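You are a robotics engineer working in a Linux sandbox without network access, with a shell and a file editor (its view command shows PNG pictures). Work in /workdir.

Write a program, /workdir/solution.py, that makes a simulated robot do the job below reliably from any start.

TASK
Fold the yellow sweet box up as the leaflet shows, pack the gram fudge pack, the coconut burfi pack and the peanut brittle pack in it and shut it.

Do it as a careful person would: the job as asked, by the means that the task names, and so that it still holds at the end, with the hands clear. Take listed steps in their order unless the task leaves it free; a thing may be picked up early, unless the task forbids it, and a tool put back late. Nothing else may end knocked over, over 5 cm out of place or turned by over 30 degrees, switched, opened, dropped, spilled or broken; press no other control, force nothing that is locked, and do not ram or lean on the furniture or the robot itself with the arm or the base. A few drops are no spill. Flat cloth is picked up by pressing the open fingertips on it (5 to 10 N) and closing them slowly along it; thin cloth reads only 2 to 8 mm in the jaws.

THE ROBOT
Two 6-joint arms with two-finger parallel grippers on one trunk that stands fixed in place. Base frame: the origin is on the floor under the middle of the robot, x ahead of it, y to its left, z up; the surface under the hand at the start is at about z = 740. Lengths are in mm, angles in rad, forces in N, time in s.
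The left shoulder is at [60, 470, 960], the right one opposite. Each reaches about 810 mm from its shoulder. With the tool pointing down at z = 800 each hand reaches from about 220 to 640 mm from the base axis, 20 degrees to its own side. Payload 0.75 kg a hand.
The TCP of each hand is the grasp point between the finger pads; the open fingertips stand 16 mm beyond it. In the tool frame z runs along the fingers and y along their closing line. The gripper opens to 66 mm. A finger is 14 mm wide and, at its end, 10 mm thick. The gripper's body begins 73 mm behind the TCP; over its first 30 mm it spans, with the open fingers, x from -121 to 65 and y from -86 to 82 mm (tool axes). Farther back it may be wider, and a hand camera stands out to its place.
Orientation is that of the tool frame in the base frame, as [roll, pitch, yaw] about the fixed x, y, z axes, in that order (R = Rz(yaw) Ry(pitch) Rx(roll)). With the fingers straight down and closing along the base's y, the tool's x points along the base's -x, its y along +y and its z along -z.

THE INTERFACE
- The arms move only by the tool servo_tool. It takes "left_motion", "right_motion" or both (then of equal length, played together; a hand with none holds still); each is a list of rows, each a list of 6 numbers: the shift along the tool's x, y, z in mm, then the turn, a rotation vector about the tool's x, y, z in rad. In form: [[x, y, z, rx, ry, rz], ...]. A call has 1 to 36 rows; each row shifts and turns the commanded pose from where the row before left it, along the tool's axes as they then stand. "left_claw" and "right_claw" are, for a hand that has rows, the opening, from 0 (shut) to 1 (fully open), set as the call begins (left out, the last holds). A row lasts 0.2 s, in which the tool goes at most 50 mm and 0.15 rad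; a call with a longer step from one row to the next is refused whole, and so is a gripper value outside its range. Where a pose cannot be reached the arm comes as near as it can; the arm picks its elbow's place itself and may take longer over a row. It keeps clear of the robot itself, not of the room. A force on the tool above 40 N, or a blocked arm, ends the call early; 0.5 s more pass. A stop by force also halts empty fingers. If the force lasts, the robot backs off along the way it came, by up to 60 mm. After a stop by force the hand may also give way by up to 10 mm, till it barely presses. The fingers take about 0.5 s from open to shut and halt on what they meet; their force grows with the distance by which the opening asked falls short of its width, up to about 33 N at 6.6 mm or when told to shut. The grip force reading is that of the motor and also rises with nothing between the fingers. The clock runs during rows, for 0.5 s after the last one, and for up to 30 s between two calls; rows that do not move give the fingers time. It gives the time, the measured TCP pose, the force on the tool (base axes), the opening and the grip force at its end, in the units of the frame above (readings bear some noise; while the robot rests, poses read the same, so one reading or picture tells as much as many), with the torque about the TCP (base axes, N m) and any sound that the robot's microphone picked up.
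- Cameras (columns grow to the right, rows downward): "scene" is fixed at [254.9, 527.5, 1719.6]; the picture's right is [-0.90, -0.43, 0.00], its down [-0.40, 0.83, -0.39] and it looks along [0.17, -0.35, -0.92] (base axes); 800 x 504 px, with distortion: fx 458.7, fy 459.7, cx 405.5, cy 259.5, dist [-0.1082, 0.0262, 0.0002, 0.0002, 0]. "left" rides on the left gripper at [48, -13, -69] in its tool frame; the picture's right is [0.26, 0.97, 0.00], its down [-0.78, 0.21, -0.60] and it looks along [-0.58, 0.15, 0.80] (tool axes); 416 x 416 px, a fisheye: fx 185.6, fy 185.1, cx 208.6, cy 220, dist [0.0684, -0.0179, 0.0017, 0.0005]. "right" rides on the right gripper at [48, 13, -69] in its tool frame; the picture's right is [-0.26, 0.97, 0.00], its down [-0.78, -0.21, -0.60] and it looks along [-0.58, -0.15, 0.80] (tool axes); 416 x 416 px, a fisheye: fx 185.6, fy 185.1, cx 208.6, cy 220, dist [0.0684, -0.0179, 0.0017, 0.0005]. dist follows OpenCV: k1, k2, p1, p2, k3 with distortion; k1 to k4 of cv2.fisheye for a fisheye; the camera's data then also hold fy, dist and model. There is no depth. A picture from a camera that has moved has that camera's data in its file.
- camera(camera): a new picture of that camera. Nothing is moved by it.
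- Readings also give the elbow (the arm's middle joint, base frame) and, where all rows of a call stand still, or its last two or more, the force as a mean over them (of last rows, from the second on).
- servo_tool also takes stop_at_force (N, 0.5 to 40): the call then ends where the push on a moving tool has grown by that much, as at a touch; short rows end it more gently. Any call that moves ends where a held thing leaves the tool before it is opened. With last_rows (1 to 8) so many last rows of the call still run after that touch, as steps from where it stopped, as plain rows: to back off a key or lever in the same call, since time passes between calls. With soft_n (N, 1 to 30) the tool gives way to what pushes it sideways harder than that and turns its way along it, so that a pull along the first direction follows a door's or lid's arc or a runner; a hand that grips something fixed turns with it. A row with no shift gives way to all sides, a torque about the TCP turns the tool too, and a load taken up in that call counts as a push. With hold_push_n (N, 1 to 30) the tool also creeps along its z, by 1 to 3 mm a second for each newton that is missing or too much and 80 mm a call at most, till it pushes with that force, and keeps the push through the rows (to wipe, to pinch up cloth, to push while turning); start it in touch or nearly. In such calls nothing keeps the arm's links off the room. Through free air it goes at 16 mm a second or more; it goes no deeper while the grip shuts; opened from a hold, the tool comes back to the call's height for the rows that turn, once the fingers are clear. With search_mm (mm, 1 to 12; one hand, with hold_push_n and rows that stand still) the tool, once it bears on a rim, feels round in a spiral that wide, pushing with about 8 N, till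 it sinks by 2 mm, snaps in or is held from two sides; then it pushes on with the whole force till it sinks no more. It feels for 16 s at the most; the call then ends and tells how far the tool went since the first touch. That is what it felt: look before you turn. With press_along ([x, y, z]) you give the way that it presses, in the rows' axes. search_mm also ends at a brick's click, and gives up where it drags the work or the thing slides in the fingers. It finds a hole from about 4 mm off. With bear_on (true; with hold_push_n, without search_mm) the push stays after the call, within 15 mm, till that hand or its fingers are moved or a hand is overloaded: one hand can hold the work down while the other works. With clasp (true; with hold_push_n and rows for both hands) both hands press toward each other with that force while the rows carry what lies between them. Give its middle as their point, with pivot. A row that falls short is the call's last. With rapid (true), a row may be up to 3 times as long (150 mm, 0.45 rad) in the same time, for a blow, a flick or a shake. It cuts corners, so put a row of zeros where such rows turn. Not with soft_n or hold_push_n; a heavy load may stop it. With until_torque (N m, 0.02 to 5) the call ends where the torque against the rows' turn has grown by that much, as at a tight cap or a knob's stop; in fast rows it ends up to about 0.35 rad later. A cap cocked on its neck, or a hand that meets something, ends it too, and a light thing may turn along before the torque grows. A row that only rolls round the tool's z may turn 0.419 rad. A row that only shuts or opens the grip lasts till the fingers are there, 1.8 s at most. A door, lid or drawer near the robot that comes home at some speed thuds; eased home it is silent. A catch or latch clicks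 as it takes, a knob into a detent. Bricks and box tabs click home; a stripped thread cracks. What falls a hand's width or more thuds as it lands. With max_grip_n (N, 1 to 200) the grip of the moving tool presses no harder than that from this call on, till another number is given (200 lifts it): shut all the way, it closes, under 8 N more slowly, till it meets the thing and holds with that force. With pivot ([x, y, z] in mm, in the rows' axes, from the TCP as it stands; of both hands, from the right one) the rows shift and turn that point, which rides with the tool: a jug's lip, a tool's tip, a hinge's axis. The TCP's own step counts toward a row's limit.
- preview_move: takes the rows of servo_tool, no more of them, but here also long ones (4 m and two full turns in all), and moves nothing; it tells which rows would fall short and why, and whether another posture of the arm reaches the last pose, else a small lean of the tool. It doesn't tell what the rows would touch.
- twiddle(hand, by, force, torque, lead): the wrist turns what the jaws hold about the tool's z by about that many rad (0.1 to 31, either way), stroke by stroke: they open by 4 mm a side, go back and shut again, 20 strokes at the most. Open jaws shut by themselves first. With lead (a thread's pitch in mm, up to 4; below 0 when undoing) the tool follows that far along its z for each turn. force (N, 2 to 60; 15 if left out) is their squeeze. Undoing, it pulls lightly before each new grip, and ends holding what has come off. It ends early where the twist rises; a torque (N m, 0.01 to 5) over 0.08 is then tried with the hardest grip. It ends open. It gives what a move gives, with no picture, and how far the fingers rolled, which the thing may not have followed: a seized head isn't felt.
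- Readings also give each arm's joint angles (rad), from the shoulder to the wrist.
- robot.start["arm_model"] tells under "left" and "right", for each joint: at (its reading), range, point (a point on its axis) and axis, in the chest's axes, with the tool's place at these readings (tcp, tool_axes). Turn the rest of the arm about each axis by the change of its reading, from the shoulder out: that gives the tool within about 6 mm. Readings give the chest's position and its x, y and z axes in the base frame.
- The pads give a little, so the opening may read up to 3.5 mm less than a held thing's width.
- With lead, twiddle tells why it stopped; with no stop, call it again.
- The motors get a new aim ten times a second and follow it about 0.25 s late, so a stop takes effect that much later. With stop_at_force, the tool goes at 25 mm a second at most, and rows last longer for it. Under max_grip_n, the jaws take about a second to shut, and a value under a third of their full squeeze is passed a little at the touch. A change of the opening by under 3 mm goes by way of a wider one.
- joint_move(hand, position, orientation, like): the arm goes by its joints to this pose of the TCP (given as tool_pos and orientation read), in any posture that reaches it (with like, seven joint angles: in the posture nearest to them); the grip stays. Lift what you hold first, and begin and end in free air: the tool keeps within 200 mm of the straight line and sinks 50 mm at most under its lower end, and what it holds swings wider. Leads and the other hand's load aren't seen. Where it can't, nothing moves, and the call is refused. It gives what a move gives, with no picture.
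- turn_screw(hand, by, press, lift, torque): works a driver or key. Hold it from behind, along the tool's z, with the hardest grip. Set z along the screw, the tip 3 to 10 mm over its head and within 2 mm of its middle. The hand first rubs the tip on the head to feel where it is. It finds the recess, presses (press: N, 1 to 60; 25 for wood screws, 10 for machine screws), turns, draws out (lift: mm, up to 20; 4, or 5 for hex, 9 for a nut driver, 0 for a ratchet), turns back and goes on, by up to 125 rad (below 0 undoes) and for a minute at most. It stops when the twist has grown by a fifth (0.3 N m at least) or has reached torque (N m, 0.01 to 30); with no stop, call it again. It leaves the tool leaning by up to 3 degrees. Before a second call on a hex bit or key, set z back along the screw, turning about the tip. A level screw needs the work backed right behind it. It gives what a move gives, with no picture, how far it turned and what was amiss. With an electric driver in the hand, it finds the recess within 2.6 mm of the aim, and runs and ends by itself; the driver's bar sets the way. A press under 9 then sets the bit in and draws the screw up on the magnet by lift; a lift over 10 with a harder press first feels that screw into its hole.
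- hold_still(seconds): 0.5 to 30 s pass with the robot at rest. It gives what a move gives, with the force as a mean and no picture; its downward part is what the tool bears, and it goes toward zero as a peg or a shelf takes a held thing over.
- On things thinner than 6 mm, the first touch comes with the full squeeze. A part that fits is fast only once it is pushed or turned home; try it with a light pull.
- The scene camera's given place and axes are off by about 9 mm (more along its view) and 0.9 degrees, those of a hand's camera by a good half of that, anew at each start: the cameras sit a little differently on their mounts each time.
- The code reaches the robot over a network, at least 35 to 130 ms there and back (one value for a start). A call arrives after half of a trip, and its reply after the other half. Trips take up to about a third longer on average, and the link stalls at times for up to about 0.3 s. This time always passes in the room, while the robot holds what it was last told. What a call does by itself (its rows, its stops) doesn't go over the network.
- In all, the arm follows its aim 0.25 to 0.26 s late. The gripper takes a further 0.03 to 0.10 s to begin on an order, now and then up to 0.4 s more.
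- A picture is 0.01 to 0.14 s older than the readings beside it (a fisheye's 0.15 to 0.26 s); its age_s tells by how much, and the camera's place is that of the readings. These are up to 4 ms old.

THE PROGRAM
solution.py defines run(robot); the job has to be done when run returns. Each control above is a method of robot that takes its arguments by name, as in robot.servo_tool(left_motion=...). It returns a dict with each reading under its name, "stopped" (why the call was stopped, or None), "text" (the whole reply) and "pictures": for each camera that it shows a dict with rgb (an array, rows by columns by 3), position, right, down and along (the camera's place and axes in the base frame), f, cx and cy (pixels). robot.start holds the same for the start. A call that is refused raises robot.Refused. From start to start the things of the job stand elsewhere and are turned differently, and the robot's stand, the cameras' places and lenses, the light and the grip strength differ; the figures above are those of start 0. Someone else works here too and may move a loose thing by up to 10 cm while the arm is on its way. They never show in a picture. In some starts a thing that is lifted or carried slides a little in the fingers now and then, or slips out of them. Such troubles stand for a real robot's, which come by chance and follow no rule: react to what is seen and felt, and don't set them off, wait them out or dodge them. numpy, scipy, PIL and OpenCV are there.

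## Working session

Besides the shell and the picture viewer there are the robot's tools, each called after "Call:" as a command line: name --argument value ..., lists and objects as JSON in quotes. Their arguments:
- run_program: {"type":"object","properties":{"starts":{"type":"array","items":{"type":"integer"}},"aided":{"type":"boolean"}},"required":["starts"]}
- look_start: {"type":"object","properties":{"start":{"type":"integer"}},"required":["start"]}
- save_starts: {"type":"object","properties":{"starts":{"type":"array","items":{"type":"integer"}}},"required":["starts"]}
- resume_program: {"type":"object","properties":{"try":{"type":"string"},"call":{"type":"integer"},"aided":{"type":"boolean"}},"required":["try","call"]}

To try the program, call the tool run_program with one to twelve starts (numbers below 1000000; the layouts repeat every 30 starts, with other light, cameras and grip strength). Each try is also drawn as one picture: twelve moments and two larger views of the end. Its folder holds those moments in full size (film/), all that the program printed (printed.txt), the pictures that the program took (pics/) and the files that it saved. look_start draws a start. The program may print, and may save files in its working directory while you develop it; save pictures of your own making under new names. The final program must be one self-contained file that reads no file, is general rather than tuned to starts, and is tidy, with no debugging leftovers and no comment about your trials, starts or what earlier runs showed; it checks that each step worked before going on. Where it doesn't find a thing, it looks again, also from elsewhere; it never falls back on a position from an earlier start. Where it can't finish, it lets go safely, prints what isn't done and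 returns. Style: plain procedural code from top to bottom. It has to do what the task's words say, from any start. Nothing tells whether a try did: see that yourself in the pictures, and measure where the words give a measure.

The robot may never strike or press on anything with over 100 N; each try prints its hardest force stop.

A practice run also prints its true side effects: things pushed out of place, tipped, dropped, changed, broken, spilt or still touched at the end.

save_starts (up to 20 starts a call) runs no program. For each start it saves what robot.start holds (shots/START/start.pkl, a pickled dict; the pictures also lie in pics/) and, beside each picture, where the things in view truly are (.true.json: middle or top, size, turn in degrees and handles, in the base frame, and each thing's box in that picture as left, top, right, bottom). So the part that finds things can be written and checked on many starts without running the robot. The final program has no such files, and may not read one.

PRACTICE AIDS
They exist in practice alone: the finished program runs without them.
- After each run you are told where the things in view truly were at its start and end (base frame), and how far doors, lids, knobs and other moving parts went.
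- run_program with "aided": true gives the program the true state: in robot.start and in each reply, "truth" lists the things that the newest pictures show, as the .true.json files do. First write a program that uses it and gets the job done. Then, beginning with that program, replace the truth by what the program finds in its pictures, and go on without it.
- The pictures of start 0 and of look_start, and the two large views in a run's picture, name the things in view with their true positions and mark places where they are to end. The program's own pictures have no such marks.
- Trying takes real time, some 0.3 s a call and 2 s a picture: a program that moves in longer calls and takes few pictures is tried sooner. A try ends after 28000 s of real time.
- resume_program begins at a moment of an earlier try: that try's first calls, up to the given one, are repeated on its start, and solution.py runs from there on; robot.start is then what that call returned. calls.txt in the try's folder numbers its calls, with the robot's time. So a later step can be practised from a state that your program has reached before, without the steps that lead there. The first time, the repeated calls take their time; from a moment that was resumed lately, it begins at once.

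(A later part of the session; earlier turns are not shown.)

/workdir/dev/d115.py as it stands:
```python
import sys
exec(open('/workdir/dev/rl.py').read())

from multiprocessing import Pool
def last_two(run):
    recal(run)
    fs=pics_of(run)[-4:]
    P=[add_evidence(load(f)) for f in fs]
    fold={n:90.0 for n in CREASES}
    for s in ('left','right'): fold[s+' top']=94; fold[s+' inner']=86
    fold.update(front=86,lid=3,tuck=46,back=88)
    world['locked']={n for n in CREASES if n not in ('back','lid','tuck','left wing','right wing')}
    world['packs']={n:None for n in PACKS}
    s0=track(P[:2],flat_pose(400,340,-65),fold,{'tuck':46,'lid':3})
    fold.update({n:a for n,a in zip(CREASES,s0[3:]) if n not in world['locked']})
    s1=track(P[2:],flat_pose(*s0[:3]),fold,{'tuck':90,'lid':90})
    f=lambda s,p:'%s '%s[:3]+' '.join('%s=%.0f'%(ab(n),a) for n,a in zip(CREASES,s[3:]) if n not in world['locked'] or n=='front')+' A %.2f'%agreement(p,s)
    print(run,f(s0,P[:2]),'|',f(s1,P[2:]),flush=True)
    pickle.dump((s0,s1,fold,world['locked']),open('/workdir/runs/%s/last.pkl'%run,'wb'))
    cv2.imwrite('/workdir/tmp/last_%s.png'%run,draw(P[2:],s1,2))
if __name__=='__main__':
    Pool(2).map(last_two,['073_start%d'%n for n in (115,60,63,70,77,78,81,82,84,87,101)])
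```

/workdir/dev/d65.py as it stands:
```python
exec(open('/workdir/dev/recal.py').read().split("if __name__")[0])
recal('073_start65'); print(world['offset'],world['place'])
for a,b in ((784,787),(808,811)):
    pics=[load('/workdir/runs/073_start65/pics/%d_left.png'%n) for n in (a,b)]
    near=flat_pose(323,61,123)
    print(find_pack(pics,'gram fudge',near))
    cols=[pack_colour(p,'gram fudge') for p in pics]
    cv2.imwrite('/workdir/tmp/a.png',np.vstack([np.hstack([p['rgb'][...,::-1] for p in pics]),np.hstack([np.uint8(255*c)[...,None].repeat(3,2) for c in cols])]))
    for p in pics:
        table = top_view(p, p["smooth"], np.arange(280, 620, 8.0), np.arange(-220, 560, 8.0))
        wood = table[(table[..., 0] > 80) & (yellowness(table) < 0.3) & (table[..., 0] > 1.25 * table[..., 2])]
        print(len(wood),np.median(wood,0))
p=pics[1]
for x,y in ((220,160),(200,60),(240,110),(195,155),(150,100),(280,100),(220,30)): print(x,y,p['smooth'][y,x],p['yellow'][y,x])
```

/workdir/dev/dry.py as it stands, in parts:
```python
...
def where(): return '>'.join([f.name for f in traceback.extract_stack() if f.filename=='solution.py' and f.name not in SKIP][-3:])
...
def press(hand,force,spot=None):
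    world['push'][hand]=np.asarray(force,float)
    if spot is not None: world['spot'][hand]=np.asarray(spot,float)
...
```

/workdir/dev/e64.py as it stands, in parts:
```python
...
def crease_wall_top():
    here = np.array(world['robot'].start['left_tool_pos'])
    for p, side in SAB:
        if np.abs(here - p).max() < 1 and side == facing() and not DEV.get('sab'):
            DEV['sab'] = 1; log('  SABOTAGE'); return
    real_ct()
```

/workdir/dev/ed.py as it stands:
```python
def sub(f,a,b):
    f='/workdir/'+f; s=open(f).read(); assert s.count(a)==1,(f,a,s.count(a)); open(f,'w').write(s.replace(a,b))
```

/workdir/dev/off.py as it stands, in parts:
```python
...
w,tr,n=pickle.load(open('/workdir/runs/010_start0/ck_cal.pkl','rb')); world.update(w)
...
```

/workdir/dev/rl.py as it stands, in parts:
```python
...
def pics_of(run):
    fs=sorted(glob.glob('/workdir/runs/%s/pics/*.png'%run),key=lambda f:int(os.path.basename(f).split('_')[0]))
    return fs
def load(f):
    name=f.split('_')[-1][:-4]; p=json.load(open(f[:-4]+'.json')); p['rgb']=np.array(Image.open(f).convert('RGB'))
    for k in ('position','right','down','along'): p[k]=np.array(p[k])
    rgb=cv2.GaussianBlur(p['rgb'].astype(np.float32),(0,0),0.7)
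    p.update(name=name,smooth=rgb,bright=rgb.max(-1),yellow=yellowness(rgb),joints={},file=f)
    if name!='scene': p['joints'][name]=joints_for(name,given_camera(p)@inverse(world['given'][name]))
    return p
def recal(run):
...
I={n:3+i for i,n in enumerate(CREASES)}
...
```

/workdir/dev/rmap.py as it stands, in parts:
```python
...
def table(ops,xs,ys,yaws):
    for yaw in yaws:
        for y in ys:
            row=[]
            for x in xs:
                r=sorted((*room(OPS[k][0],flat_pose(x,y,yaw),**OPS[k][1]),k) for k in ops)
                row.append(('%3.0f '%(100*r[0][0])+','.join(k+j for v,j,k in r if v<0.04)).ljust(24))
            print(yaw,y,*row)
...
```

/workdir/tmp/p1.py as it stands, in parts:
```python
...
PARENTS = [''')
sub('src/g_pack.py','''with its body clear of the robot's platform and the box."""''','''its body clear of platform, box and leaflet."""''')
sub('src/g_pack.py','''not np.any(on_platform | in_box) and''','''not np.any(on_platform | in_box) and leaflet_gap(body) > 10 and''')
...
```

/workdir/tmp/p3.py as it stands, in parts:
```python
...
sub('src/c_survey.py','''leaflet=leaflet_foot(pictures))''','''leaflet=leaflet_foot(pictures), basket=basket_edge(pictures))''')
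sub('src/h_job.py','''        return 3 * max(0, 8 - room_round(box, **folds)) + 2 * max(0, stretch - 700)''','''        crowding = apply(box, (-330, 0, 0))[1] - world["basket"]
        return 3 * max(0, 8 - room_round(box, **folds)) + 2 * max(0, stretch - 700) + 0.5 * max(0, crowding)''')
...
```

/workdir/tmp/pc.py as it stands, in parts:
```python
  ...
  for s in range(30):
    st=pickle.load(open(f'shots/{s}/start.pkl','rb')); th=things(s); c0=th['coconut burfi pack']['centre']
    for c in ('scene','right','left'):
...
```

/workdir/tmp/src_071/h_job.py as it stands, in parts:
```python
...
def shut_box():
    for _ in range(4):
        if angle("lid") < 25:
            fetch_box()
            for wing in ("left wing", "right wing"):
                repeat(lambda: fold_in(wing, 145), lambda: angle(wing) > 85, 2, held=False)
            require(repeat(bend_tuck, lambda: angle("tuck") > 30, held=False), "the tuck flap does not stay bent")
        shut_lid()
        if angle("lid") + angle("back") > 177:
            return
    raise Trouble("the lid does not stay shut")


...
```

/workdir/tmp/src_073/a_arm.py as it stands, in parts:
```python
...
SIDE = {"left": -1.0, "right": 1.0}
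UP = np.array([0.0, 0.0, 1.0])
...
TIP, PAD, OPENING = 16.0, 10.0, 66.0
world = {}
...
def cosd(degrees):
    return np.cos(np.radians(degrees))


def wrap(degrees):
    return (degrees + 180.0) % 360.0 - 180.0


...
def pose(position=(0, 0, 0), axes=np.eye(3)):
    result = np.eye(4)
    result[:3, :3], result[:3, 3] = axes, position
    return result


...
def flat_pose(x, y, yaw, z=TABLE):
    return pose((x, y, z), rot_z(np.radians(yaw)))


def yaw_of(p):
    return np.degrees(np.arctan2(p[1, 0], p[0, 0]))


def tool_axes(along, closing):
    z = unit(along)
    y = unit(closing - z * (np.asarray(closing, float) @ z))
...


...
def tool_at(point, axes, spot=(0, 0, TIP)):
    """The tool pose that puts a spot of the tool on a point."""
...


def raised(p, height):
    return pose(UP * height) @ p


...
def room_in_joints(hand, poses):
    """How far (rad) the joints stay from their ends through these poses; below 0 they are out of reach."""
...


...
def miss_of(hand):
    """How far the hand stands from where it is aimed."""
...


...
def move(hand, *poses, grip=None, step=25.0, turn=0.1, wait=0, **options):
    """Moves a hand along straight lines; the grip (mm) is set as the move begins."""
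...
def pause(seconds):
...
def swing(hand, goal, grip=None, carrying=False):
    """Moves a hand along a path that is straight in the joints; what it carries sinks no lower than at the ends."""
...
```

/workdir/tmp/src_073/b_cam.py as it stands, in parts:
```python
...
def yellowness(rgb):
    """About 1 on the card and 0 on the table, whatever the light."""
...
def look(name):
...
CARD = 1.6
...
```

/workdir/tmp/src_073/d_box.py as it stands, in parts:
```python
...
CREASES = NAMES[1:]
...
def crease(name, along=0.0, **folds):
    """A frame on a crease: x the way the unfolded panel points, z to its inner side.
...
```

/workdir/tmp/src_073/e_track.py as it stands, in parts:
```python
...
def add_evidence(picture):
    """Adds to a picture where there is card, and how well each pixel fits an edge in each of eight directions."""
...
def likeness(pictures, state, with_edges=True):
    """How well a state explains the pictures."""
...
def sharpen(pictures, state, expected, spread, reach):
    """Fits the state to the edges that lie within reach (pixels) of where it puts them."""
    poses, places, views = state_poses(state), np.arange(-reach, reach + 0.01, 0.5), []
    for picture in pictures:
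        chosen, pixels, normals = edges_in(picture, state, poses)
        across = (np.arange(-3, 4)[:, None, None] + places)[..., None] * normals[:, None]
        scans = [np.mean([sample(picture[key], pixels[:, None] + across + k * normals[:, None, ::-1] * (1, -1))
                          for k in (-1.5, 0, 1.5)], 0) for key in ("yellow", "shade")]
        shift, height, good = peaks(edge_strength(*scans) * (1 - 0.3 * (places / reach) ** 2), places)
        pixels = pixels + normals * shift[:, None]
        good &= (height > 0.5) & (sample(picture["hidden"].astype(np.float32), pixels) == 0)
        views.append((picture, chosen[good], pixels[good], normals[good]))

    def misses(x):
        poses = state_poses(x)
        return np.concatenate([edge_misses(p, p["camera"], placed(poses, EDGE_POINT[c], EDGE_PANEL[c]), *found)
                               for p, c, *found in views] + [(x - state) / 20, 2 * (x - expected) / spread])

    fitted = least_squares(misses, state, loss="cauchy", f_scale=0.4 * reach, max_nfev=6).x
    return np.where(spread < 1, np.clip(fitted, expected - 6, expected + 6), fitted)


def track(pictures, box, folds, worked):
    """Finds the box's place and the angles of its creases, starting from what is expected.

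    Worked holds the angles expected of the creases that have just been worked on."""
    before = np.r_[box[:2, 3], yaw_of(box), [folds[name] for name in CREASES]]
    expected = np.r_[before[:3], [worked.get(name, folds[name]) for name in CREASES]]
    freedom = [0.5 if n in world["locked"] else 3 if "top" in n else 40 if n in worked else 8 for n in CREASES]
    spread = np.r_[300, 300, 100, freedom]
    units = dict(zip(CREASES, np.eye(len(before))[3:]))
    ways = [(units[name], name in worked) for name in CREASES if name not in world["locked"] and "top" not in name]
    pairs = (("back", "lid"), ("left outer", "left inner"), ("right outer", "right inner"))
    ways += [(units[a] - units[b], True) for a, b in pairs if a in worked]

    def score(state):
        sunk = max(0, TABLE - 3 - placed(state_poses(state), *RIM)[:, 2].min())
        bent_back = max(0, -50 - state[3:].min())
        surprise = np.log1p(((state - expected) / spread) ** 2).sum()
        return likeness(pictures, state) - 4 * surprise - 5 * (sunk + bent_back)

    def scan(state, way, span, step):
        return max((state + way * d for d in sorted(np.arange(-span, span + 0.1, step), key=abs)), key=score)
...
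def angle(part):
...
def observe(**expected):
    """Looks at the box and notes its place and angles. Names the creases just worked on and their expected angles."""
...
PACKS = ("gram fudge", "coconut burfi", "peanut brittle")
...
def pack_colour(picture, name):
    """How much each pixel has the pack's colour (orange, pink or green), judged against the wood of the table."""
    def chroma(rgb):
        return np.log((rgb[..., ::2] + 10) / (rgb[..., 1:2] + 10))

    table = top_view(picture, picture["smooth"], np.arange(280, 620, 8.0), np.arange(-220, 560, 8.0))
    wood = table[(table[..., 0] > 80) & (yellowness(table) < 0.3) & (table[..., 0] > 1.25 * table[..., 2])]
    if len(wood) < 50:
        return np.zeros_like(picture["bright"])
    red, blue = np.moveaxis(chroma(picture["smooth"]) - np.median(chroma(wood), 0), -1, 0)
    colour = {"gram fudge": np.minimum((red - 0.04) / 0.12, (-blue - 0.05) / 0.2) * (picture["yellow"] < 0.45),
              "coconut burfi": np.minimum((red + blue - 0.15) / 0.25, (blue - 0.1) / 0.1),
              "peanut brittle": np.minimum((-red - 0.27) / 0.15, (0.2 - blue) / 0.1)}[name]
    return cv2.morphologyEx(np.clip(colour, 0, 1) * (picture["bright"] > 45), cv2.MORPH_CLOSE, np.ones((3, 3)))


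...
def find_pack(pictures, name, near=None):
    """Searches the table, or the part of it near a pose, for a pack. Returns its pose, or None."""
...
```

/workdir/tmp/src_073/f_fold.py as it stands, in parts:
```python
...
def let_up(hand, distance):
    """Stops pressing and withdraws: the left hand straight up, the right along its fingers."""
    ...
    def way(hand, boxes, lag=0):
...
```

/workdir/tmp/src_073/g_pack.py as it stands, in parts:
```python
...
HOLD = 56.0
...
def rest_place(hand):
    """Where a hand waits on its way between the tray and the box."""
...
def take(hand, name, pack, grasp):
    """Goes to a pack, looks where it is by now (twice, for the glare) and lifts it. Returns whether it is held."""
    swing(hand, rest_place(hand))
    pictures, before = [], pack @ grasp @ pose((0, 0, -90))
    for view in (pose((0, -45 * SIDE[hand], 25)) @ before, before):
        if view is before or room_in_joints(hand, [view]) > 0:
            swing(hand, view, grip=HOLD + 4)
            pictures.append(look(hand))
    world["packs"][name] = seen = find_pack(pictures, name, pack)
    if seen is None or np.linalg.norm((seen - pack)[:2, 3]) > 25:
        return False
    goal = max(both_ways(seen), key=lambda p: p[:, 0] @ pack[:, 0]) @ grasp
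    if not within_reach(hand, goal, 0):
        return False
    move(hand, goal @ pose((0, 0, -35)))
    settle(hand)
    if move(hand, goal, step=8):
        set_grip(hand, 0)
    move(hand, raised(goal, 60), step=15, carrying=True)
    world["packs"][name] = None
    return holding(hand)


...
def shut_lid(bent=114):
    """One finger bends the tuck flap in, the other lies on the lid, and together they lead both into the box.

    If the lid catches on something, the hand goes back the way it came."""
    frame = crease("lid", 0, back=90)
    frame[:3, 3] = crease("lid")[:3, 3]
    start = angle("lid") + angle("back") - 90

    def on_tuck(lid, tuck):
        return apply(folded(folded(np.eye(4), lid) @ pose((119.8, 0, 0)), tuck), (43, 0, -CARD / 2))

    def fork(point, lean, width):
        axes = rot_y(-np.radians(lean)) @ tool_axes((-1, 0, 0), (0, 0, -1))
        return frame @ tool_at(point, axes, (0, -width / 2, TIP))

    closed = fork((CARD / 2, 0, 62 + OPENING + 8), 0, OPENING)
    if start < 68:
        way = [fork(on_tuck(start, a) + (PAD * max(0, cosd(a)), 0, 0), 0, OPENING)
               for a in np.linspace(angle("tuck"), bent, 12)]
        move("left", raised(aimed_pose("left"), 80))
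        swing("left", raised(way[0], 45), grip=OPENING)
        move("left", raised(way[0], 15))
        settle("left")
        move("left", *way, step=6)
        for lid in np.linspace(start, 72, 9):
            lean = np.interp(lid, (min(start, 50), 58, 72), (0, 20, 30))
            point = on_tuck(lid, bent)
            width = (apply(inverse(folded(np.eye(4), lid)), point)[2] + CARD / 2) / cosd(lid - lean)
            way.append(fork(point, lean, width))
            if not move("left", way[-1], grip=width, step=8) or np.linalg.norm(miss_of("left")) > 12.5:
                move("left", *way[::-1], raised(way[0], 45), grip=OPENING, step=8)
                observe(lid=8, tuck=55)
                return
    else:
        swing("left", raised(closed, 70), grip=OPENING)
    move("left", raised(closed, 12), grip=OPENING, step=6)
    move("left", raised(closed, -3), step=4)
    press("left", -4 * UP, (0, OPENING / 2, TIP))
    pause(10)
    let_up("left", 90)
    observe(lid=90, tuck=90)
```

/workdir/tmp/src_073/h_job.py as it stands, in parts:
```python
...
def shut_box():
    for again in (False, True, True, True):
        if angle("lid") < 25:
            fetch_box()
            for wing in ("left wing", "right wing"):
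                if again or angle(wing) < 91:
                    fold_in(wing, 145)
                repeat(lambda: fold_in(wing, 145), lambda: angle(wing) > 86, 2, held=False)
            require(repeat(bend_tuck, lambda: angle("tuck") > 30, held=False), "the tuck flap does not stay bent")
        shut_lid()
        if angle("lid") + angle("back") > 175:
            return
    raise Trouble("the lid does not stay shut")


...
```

```bash
cd /workdir && python3 - <<'EOF'
exec(open('dev/ed.py').read())
sub('src/e_track.py','''    pairs = (("back", "lid"), ("left outer", "left inner"), ("right outer", "right inner"))
    ways += [(units[a] - units[b], True) for a, b in pairs if a in worked]
''','''    pairs = (("back", "lid", 1), ("lid", "tuck", 0.6), ("left outer", "left inner", 1),
             ("right outer", "right inner", 1))
    ways += [(units[a] - share * units[b], True) for a, b, share in pairs if a in worked]
''')
sub('src/e_track.py','''    """How much each pixel has the pack's colour (orange, pink or green), judged against the wood of the table."""
    def chroma(rgb):
        return np.log((rgb[..., ::2] + 10) / (rgb[..., 1:2] + 10))
''','''    """How much each pixel has the pack's colour (orange, pink or green), judged against the wood of the table.

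    Glare pales the orange to the wood's hue, but leaves its excess of red over green and blue."""
    def chroma(rgb):
        return np.log((rgb[..., ::2] + 10) / (rgb[..., 1:2] + 10))

    def excess(rgb):
        return rgb[..., :1] - rgb[..., 1:]
''')
sub('src/e_track.py','''    colour = {"gram fudge": np.minimum((red - 0.04) / 0.12, (-blue - 0.05) / 0.2) * (picture["yellow"] < 0.45),
''','''    vivid = (excess(picture["smooth"]) / np.median(excess(wood), 0)).min(-1)
    orange = np.maximum(np.minimum((red - 0.04) / 0.12, (-blue - 0.05) / 0.2), (vivid - 1.35) / 0.3)
    colour = {"gram fudge": orange * (picture["yellow"] < 0.45),
''')
sub('src/g_pack.py','''    """Goes to a pack, looks where it is by now (twice, for the glare) and lifts it. Returns whether it is held."""
    swing(hand, rest_place(hand))
    pictures, before = [], pack @ grasp @ pose((0, 0, -90))
    for view in (pose((0, -45 * SIDE[hand], 25)) @ before, before):
        if view is before or room_in_joints(hand, [view]) > 0:
            swing(hand, view, grip=HOLD + 4)
            pictures.append(look(hand))
    world["packs"][name] = seen = find_pack(pictures, name, pack)
''','''    """Goes to a pack, looks from two or more places where it is by now and lifts it. Returns whether it is held."""
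    swing(hand, rest_place(hand))
    before, homeward = pack @ grasp @ pose((0, 0, -90)), -SIDE[hand]
    for shifts in ([(0, 45 * homeward, 25)], [(70, 0, 50), (0, 90 * homeward, 70), (0, -70 * homeward, 30)]):
        views = [pose(shift) @ before for shift in shifts]
        pictures = []
        for view in [view for view in views if room_in_joints(hand, [view]) > 0] + [before]:
            swing(hand, view, grip=HOLD + 4)
            pictures.append(look(hand))
        world["packs"][name] = seen = find_pack(pictures, name, pack)
        if seen is not None:
            break
''')
sub('src/g_pack.py','''    If the lid catches on something, the hand goes back the way it came."""
    frame = crease("lid", 0, back=90)
    frame[:3, 3] = crease("lid")[:3, 3]
    start = angle("lid") + angle("back") - 90
''','''    The hand makes up for its lag, which would bend the spring out of the flap. If the lid catches on something,
    the hand goes back the way it came. A lid that is nearly down is only pressed home, and held for longer."""
    frame = crease("lid", 0, back=90)
    slant, start = (crease("lid") - frame)[:3, 3], angle("lid") + angle("back") - 90
''')
sub('src/g_pack.py','''        way = [fork(on_tuck(start, a) + (PAD * max(0, cosd(a)), 0, 0), 0, OPENING)
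''','''        way = [pose(slant) @ fork(on_tuck(start, a) + (PAD * max(0, cosd(a)), 0, 0), 0, OPENING)
''')
sub('src/g_pack.py','''            way.append(fork(point, lean, width))
''','''            lag = np.clip(miss_of("left"), -5, 5) * (1, 1, 0)
            way.append(pose(slant * np.interp(lid, (20, 45), (1, 0)) - lag) @ fork(point, lean, width))
''')
sub('src/g_pack.py','''    pause(10)
    let_up("left", 90)''','''    pause(10 if start < 68 else 30)
    let_up("left", 90)''')
sub('src/h_job.py','angle("back") > 175:','angle("back") > 177:')
EOF
python3 dev/d65.py 2>&1 | head -14; cat dev/pk2.py; ls -d runs/0[67]*/pk_01.pkl | wc -l
```

```text
{'left': array([ 0.03, -0.  ,  0.  , -0.09,  0.01, -0.01]), 'right': array([ 0.02, -0.  ,  0.01, -0.07, -0.01,  0.01])} [295.15 353.84 -86.43]
[[ -0.53  -0.85   0.   318.  ]
 [  0.85  -0.53   0.    62.  ]
 [  0.     0.     1.   752.  ]
 [  0.     0.     0.     1.  ]]
1760 [164.43 120.79  88.1 ]
1658 [158.92 116.44  84.68]
[[ -0.52  -0.85   0.   318.94]
 [  0.85  -0.52   0.    60.7 ]
 [  0.     0.     1.   752.  ]
 [  0.     0.     0.     1.  ]]
1738 [141.39 103.36  74.9 ]
1647 [156.88 115.07  83.83]
220 160 [235.72 210.12 144.39] 0.4602715
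import sys; exec(open('/workdir/dev/off.py').read())
from PIL import Image
tiles=[]
for a in sys.argv[1:]:
    r,k=a.split(':'); o=pickle.load(open('/workdir/runs/%s/pk_%s.pkl'%(r,k),'rb')); world.update(o['cal'])
    p=o['pics'][0]; rgb=cv2.GaussianBlur(p['rgb'].astype(np.float32),(0,0),0.7); p.update(smooth=rgb,bright=rgb.max(-1),yellow=yellowness(rgb))
    im=np.ascontiguousarray(p['rgb']); c=pack_colour(p,o['name'])
    table = top_view(p, p["smooth"], np.arange(280, 620, 8.0), np.arange(-220, 560, 8.0))
    wood = table[(table[..., 0] > 80) & (yellowness(table) < 0.3) & (table[..., 0] > 1.25 * table[..., 2])]
    t=o['truth']; T=o['bias']@flat_pose(*t['centre'][:2],t['yaw'],t['centre'][2])
    q=project(p,camera_of(p),apply(T,np.array([(35,0,9),(-35,0,9),(35,14,9),(-35,-14,9)]))).astype(int)
    print(a,len(wood),np.median(wood,0),[(rgb[v,u].round(),p['yellow'][v,u].round(2)) for u,v in q])
    tiles.append(np.vstack([im,np.dstack([np.uint8(255*c)]*3),np.dstack([np.uint8(255*np.clip(p['yellow'],0,1))]*3)]))
Image.fromarray(np.hstack(tiles)).save('/workdir/tmp/v.png')
72
```

View /workdir/tmp/a.png

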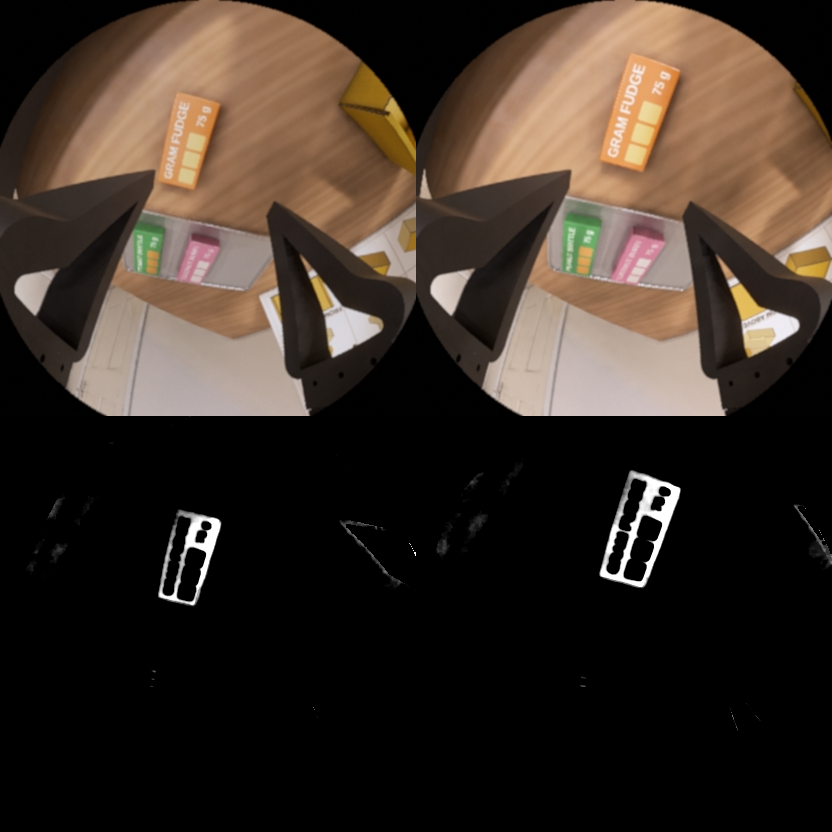

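```bash
cd /workdir && cat > dev/pk5.py <<'EOF'
import sys,glob; exec(open('/workdir/dev/off.py').read())
from multiprocessing import Pool
def prep(pics):
    for p in pics:
        rgb=cv2.GaussianBlur(p['rgb'].astype(np.float32),(0,0),0.7); p.update(smooth=rgb,bright=rgb.max(-1),yellow=yellowness(rgb))
    return pics
rm=match_shape; S=[0]
def match_shape(*a):
    r=rm(*a); S[0]=r[3]; return r
def one(f):
    o=pickle.load(open(f,'rb')); world.update(o['cal'])
    if o['truth'] is None or o['bias'] is None or o['name'] not in NM: return
    F=o['found']; P=prep(o['pics']); N=find_pack(P,o['name'],o['near'])
    t=o['truth']; T=o['bias']@flat_pose(*t['centre'][:2],t['yaw'],t['centre'][2])
    err=lambda P:np.array([*(P-T)[:2,3],wrap(2*(yaw_of(P)-yaw_of(T)))/2]) if P is not None else np.full(3,np.nan)
    return f[14:],o['name'][:4],''.join(p['name'][0] for p in P),S[0],err(F),err(N),max(pack_colour(p,o['name']).mean() for p in P)
NM=[n for n in PACKS if n[0] in sys.argv[1]]
fs=sorted(sum([glob.glob('/workdir/runs/%s_start*/pk_*.pkl'%r) for r in sys.argv[2:]],[]))
R=list(filter(None,Pool(2).map(one,fs)))
pickle.dump(R,open('/workdir/tmp/pk5.pkl','wb'))
for r in R:
    if not np.abs(r[4]-r[5]).max()<2.5 or r[3]<0.3: print(*r[:3],'%.2f'%r[3],r[4].round(),r[5].round(),'%.3f'%r[6])
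print(len(R),np.nanmedian(np.abs([r[4] for r in R]),0),np.nanmedian(np.abs([r[5] for r in R]),0),np.percentile([r[3] for r in R],[5,10,25,50]),np.percentile([r[6] for r in R],[50,90,100]))
EOF
time python3 dev/pk5.py g 070 071 072; python3 dev/d115.py | cut -c1-170
```

```text
070_start54/pk_05.pkl gram ll 0.49 [ 29. -43. -14.] [ 23. -39.  -1.] 0.045
071_start36/pk_05.pkl gram ll 0.06 [nan nan nan] [nan nan nan] 0.021
071_start36/pk_08.pkl gram ll 0.06 [nan nan nan] [nan nan nan] 0.021
072_start71/pk_07.pkl gram ll 0.01 [nan nan nan] [nan nan nan] 0.025
072_start71/pk_08.pkl gram srr 0.26 [ 3.  0. -1.] [ 3. -1. -2.] 0.003
072_start75/pk_06.pkl gram ll 0.12 [nan nan nan] [nan nan nan] 0.027
072_start75/pk_09.pkl gram ll 0.12 [nan nan nan] [nan nan nan] 0.026
152 [1.19 1.24 0.47] [1.06 1.15 0.37] [0.34 0.49 0.56 0.61] [0.02 0.03 0.05]
073_start115 [436.45 361.38 -65.72] f=87 b=85 lid=9 t=43 lw=91 rw=94 A 0.93 | [435.21 361.69 -65.86] f=88 b=92 lid=73 t=101 lw=89 rw=94 A 1.09
073_start63 [420.21 358.48 -65.8 ] f=88 b=90 lid=5 t=47 lw=94 rw=93 A 0.92 | [415.36 359.27 -66.76] f=89 b=92 lid=90 t=93 lw=94 rw=93 A 1.07
073_start60 [433.06 355.56 -65.28] f=87 b=90 lid=7 t=42 lw=94 rw=91 A 0.93 | [427.67 355.64 -67.01] f=87 b=92 lid=89 t=93 lw=94 rw=91 A 1.08
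073_start70 [432.19 361.05 -65.08] f=87 b=88 lid=6 t=43 lw=92 rw=91 A 0.92 | [432.96 363.72 -66.33] f=88 b=93 lid=89 t=94 lw=92 rw=91 A 1.07
073_start77 [430.52 363.61 -64.39] f=87 b=88 lid=8 t=42 lw=94 rw=88 A 0.97 | [428.27 365.03 -65.21] f=85 b=93 lid=87 t=96 lw=94 rw=88 A 1.09
073_start81 [431.55 357.03 -64.77] f=87 b=90 lid=5 t=-128 lw=95 rw=87 A 0.90 | [429.56 358.13 -65.26] f=86 b=92 lid=89 t=93 lw=95 rw=87 A 1.09
073_start78 [441.09 361.68 -63.55] f=88 b=89 lid=9 t=38 lw=96 rw=90 A 0.94 | [435.04 361.84 -64.06] f=87 b=92 lid=89 t=93 lw=96 rw=90 A 1.08
073_start82 [426.75 353.52 -62.02] f=87 b=89 lid=5 t=46 lw=94 rw=80 A 0.93 | [429.06 356.92 -62.57] f=87 b=94 lid=87 t=95 lw=94 rw=80 A 1.07
073_start84 [430.64 358.07 -64.79] f=86 b=89 lid=7 t=43 lw=92 rw=87 A 0.95 | [427.75 359.49 -65.22] f=86 b=91 lid=89 t=93 lw=92 rw=87 A 1.08
073_start101 [438.18 360.   -63.28] f=88 b=90 lid=4 t=46 lw=91 rw=94 A 0.92 | [438.45 362.4  -63.79] f=87 b=93 lid=89 t=95 lw=91 rw=94 A 1.07
073_start87 [425.18 355.71 -65.37] f=88 b=89 lid=3 t=44 lw=93 rw=90 A 0.94 | [421.45 358.01 -66.7 ] f=86 b=93 lid=89 t=94 lw=93 rw=90 A 1.08
real	1m8.847s
user	2m0.738s
sys	0m3.165s
```

```bash
cd /workdir && cat > dev/d81.py <<'EOF'
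exec(open('/workdir/dev/rl.py').read())
rs=sharpen
def sharpen(p,s,*a):
    r=rs(p,s,*a); print(s[[0,1,2,I['back'],I['lid'],I['tuck']]],'->',r[[0,1,2,I['back'],I['lid'],I['tuck']]],likeness(p,s),likeness(p,r)); return r
run='073_start81'; recal(run); P=[add_evidence(load(f)) for f in pics_of(run)[-4:-2]]
fold={n:90.0 for n in CREASES}
for s in ('left','right'): fold[s+' top']=94; fold[s+' inner']=86
fold.update(front=86,lid=3,tuck=46,back=88)
world['locked']={n for n in CREASES if n not in ('back','lid','tuck','left wing','right wing')}
s0=track(P,flat_pose(400,340,-65),fold,{'tuck':46,'lid':3})
EOF
python3 dev/d81.py
```

```text
[400.  340.  -65.   88.  -18.   68.2] -> [401.13 342.01 -65.07  89.72 -19.37  67.35] 1140.6492 1206.2792
[432.  357.  -64.   88.    9.   41.2] -> [ 431.81  356.99  -64.47   89.23    6.95 -141.67] 1987.4209 1898.1569
[432.  357.  -64.   88.    9.   41.2] -> [ 431.81  356.99  -64.47   89.23    6.95 -141.67] 1987.4209 1898.1569
[ 431.81  356.99  -64.47   89.23    6.95 -129.67] -> [ 431.69  357.03  -64.72   89.98    5.61 -126.33] 1910.2402 1923.0757
[ 431.69  357.03  -64.72   89.98    5.61 -126.33] -> [ 431.55  357.03  -64.77   90.08    5.32 -127.61] 1923.0757 1914.3649
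```

```bash
cd /workdir && python3 - <<'EOF'
exec(open('dev/ed.py').read())
sub('src/e_track.py','''    return np.where(spread < 1, np.clip(fitted, expected - 6, expected + 6), fitted)
''','''    fitted = np.where(np.abs(fitted - state) < 25, fitted, state)
    return np.where(spread < 1, np.clip(fitted, expected - 6, expected + 6), fitted)
''')
import pickle
for s in (115,65,60,63,70): print(s,pickle.load(open(f'shots/{s}/start.pkl','rb'))['left_tool_pos'])
EOF
python3 dev/d81.py | tail -1
cat > dev/e80.py <<'EOF'
real_shut = shut_lid
def shut_lid():
    x = np.array(world['robot'].start['left_tool_pos'])
    bent = 114
    for p, b in KEYS:
        if np.abs(x - p).max() < 1.5: bent = b
    DEV['shut'] = DEV.get('shut', 0) + 1
    log('shut', DEV['shut'], bent)
    if DEV['shut'] >= 3 and angle('lid') > 60:
        frame = crease("lid", 0, back=90)
        closed = frame @ tool_at((CARD / 2, 0, 62 + OPENING + 8), tool_axes((-1, 0, 0), (0, 0, -1)), (0, -OPENING / 2, TIP))
        swing("left", raised(closed, 70), grip=OPENING)
        move("left", raised(closed, 12), grip=OPENING, step=6)
        move("left", raised(closed, -3), step=4)
        press("left", -6 * UP, (0, OPENING / 2, TIP))
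        move("left", pose(6 * world['box'][:3, 1]) @ raised(closed, -3), step=2)
        move("left")
        pause(30)
        let_up("left", 90)
        observe(lid=90, tuck=90)
        return
    real_shut(bent)
EOF
python3 - <<'EOF'
import pickle
K=[(list(map(float,pickle.load(open(f'/workdir/shots/{s}/start.pkl','rb'))['left_tool_pos'])),b) for s,b in ((60,132),(63,142))]
open('/workdir/dev/e80.py','a').write('KEYS = %r\n'%K); print(K)
EOF
awk 'length>120' src/*.py; cat dev/dry.py | head -30; python3 dev/dry.py 24,6 n | grep -vFf tmp/d0.txt | head; ./b dev/e80.py
```

```text
115 [366.7, 423.2, 978.0]
65 [410.7, 352.6, 1065.1]
60 [379.6, 358.7, 983.5]
63 [337.7, 303.8, 1020.2]
70 [391.5, 427.6, 1018.8]
[431.74 356.92 -64.71  90.12   5.18  40.67] -> [431.62 356.84 -64.75  90.16   4.94  41.03] 2036.7522 2035.2844
[([379.6, 358.7, 983.5], 132), ([337.7, 303.8, 1020.2], 142)]
"""kinematic dry run over the layouts: dry.py [starts]"""
import sys, pickle, traceback, glob, collections, numpy as np
src=''.join(open(f).read() for f in sorted(glob.glob('/workdir/src/[a-y]_*.py')))
G={'__name__':'dry'}; exec(compile(src,'solution.py','exec'),G)
globals().update({k:v for k,v in G.items() if k!='__name__'})
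L=pickle.load(open('/workdir/tmp/layouts.pkl','rb'))
w0,_,_=pickle.load(open('/workdir/runs/010_start0/ck_cal.pkl','rb'))
FEET={s:round((f-635)/50)*50+(630 if s==3 else 635) for s,f in pickle.load(open('/workdir/tmp/feet.pkl','rb')).items()}; FEET[24]=685
BLUE=pickle.load(open('/workdir/tmp/blue.pkl','rb'))
SKIP=('run','<module>','<lambda>','repeat','move','fold_box','<dictcomp>')
def where(): return '>'.join([f.name for f in traceback.extract_stack() if f.filename=='solution.py' and f.name not in SKIP][-3:])
def grid(x,y,z): return np.array(np.meshgrid(x,y,z)).reshape(3,-1).T
OPEN={}; REP=collections.defaultdict(dict); S={}
def body(hand):
    sy=-13 if hand=='left' else 13
    return {'rail':grid([-20,20],np.linspace(-86,86,9),[-103,-73]),'fish':grid([40,65],[sy-20,sy,sy+20],[-105,-70]),'d405':grid([-121,-105,-90,-75,-60,-40],[-25,0,25],[-130,-100,-75]),'finger':np.array([(x,y*(OPEN[hand]/2+5+0.3*(16-z)),z) for x in (-7,7) for y in (-1,1) for z in (16,-10,-40)]),'motor':grid([-30,30],[-35,35],[-230,-200,-160,-120])}
DIST=[cv2.distanceTransform(np.uint8(CHART!=i),cv2.DIST_L2,3) for i in range(len(NAMES))]
def panel_dist(P,poses):
    best=(999,None)
    for i,T in enumerate(poses):
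        Q=apply(inverse(T),P); ij=np.clip(Q[:,:2]+350.5,0,699).astype(int)
        best=min(best,(np.hypot(DIST[i][ij[:,0],ij[:,1]],Q[:,2]).min(),NAMES[i]))
    return best
def parts_of(h,q):
    p,el,wr=arm_points(h,q); parts={n:apply(p,v) for n,v in body(h).items()}
    parts['forearm']=np.array([el+(wr-el)*t+d for t in np.linspace(0,1,9) for d in 30*np.vstack([np.eye(3),-np.eye(3)])])
    return parts
def play(paths,grips=None,parts=1,carrying=False,**k):
    OPEN.update(grips or {}); wh=where()
    poses=panel_poses(world['box'],[world['fold'][n] for n in CREASES])
24 ok rows 4311 obs 36 s(328 330 -87) s(440 325 -87) c(360 210 65) c(400 340 -65) b(320 40) b(320 40)
6 ok rows 4497 obs 37 s(328 310 -87) s(440 310 -87) c(360 210 65) c(400 340 -65) b(320 40) b(320 60) b(320 60)
r move_box>slide_toward>slide fish/ground min 1 n 1 [24]
r move_box>slide_toward>slide room min 0 n 2 [24, 6]
r hold_box>pin>set_down fish/ground min 8 n 1 [24]
l fold_side>fold_in fish/ground min 10 n 1 [24]
r slide_toward>pin>set_down room min 0 n 1 [6]
```

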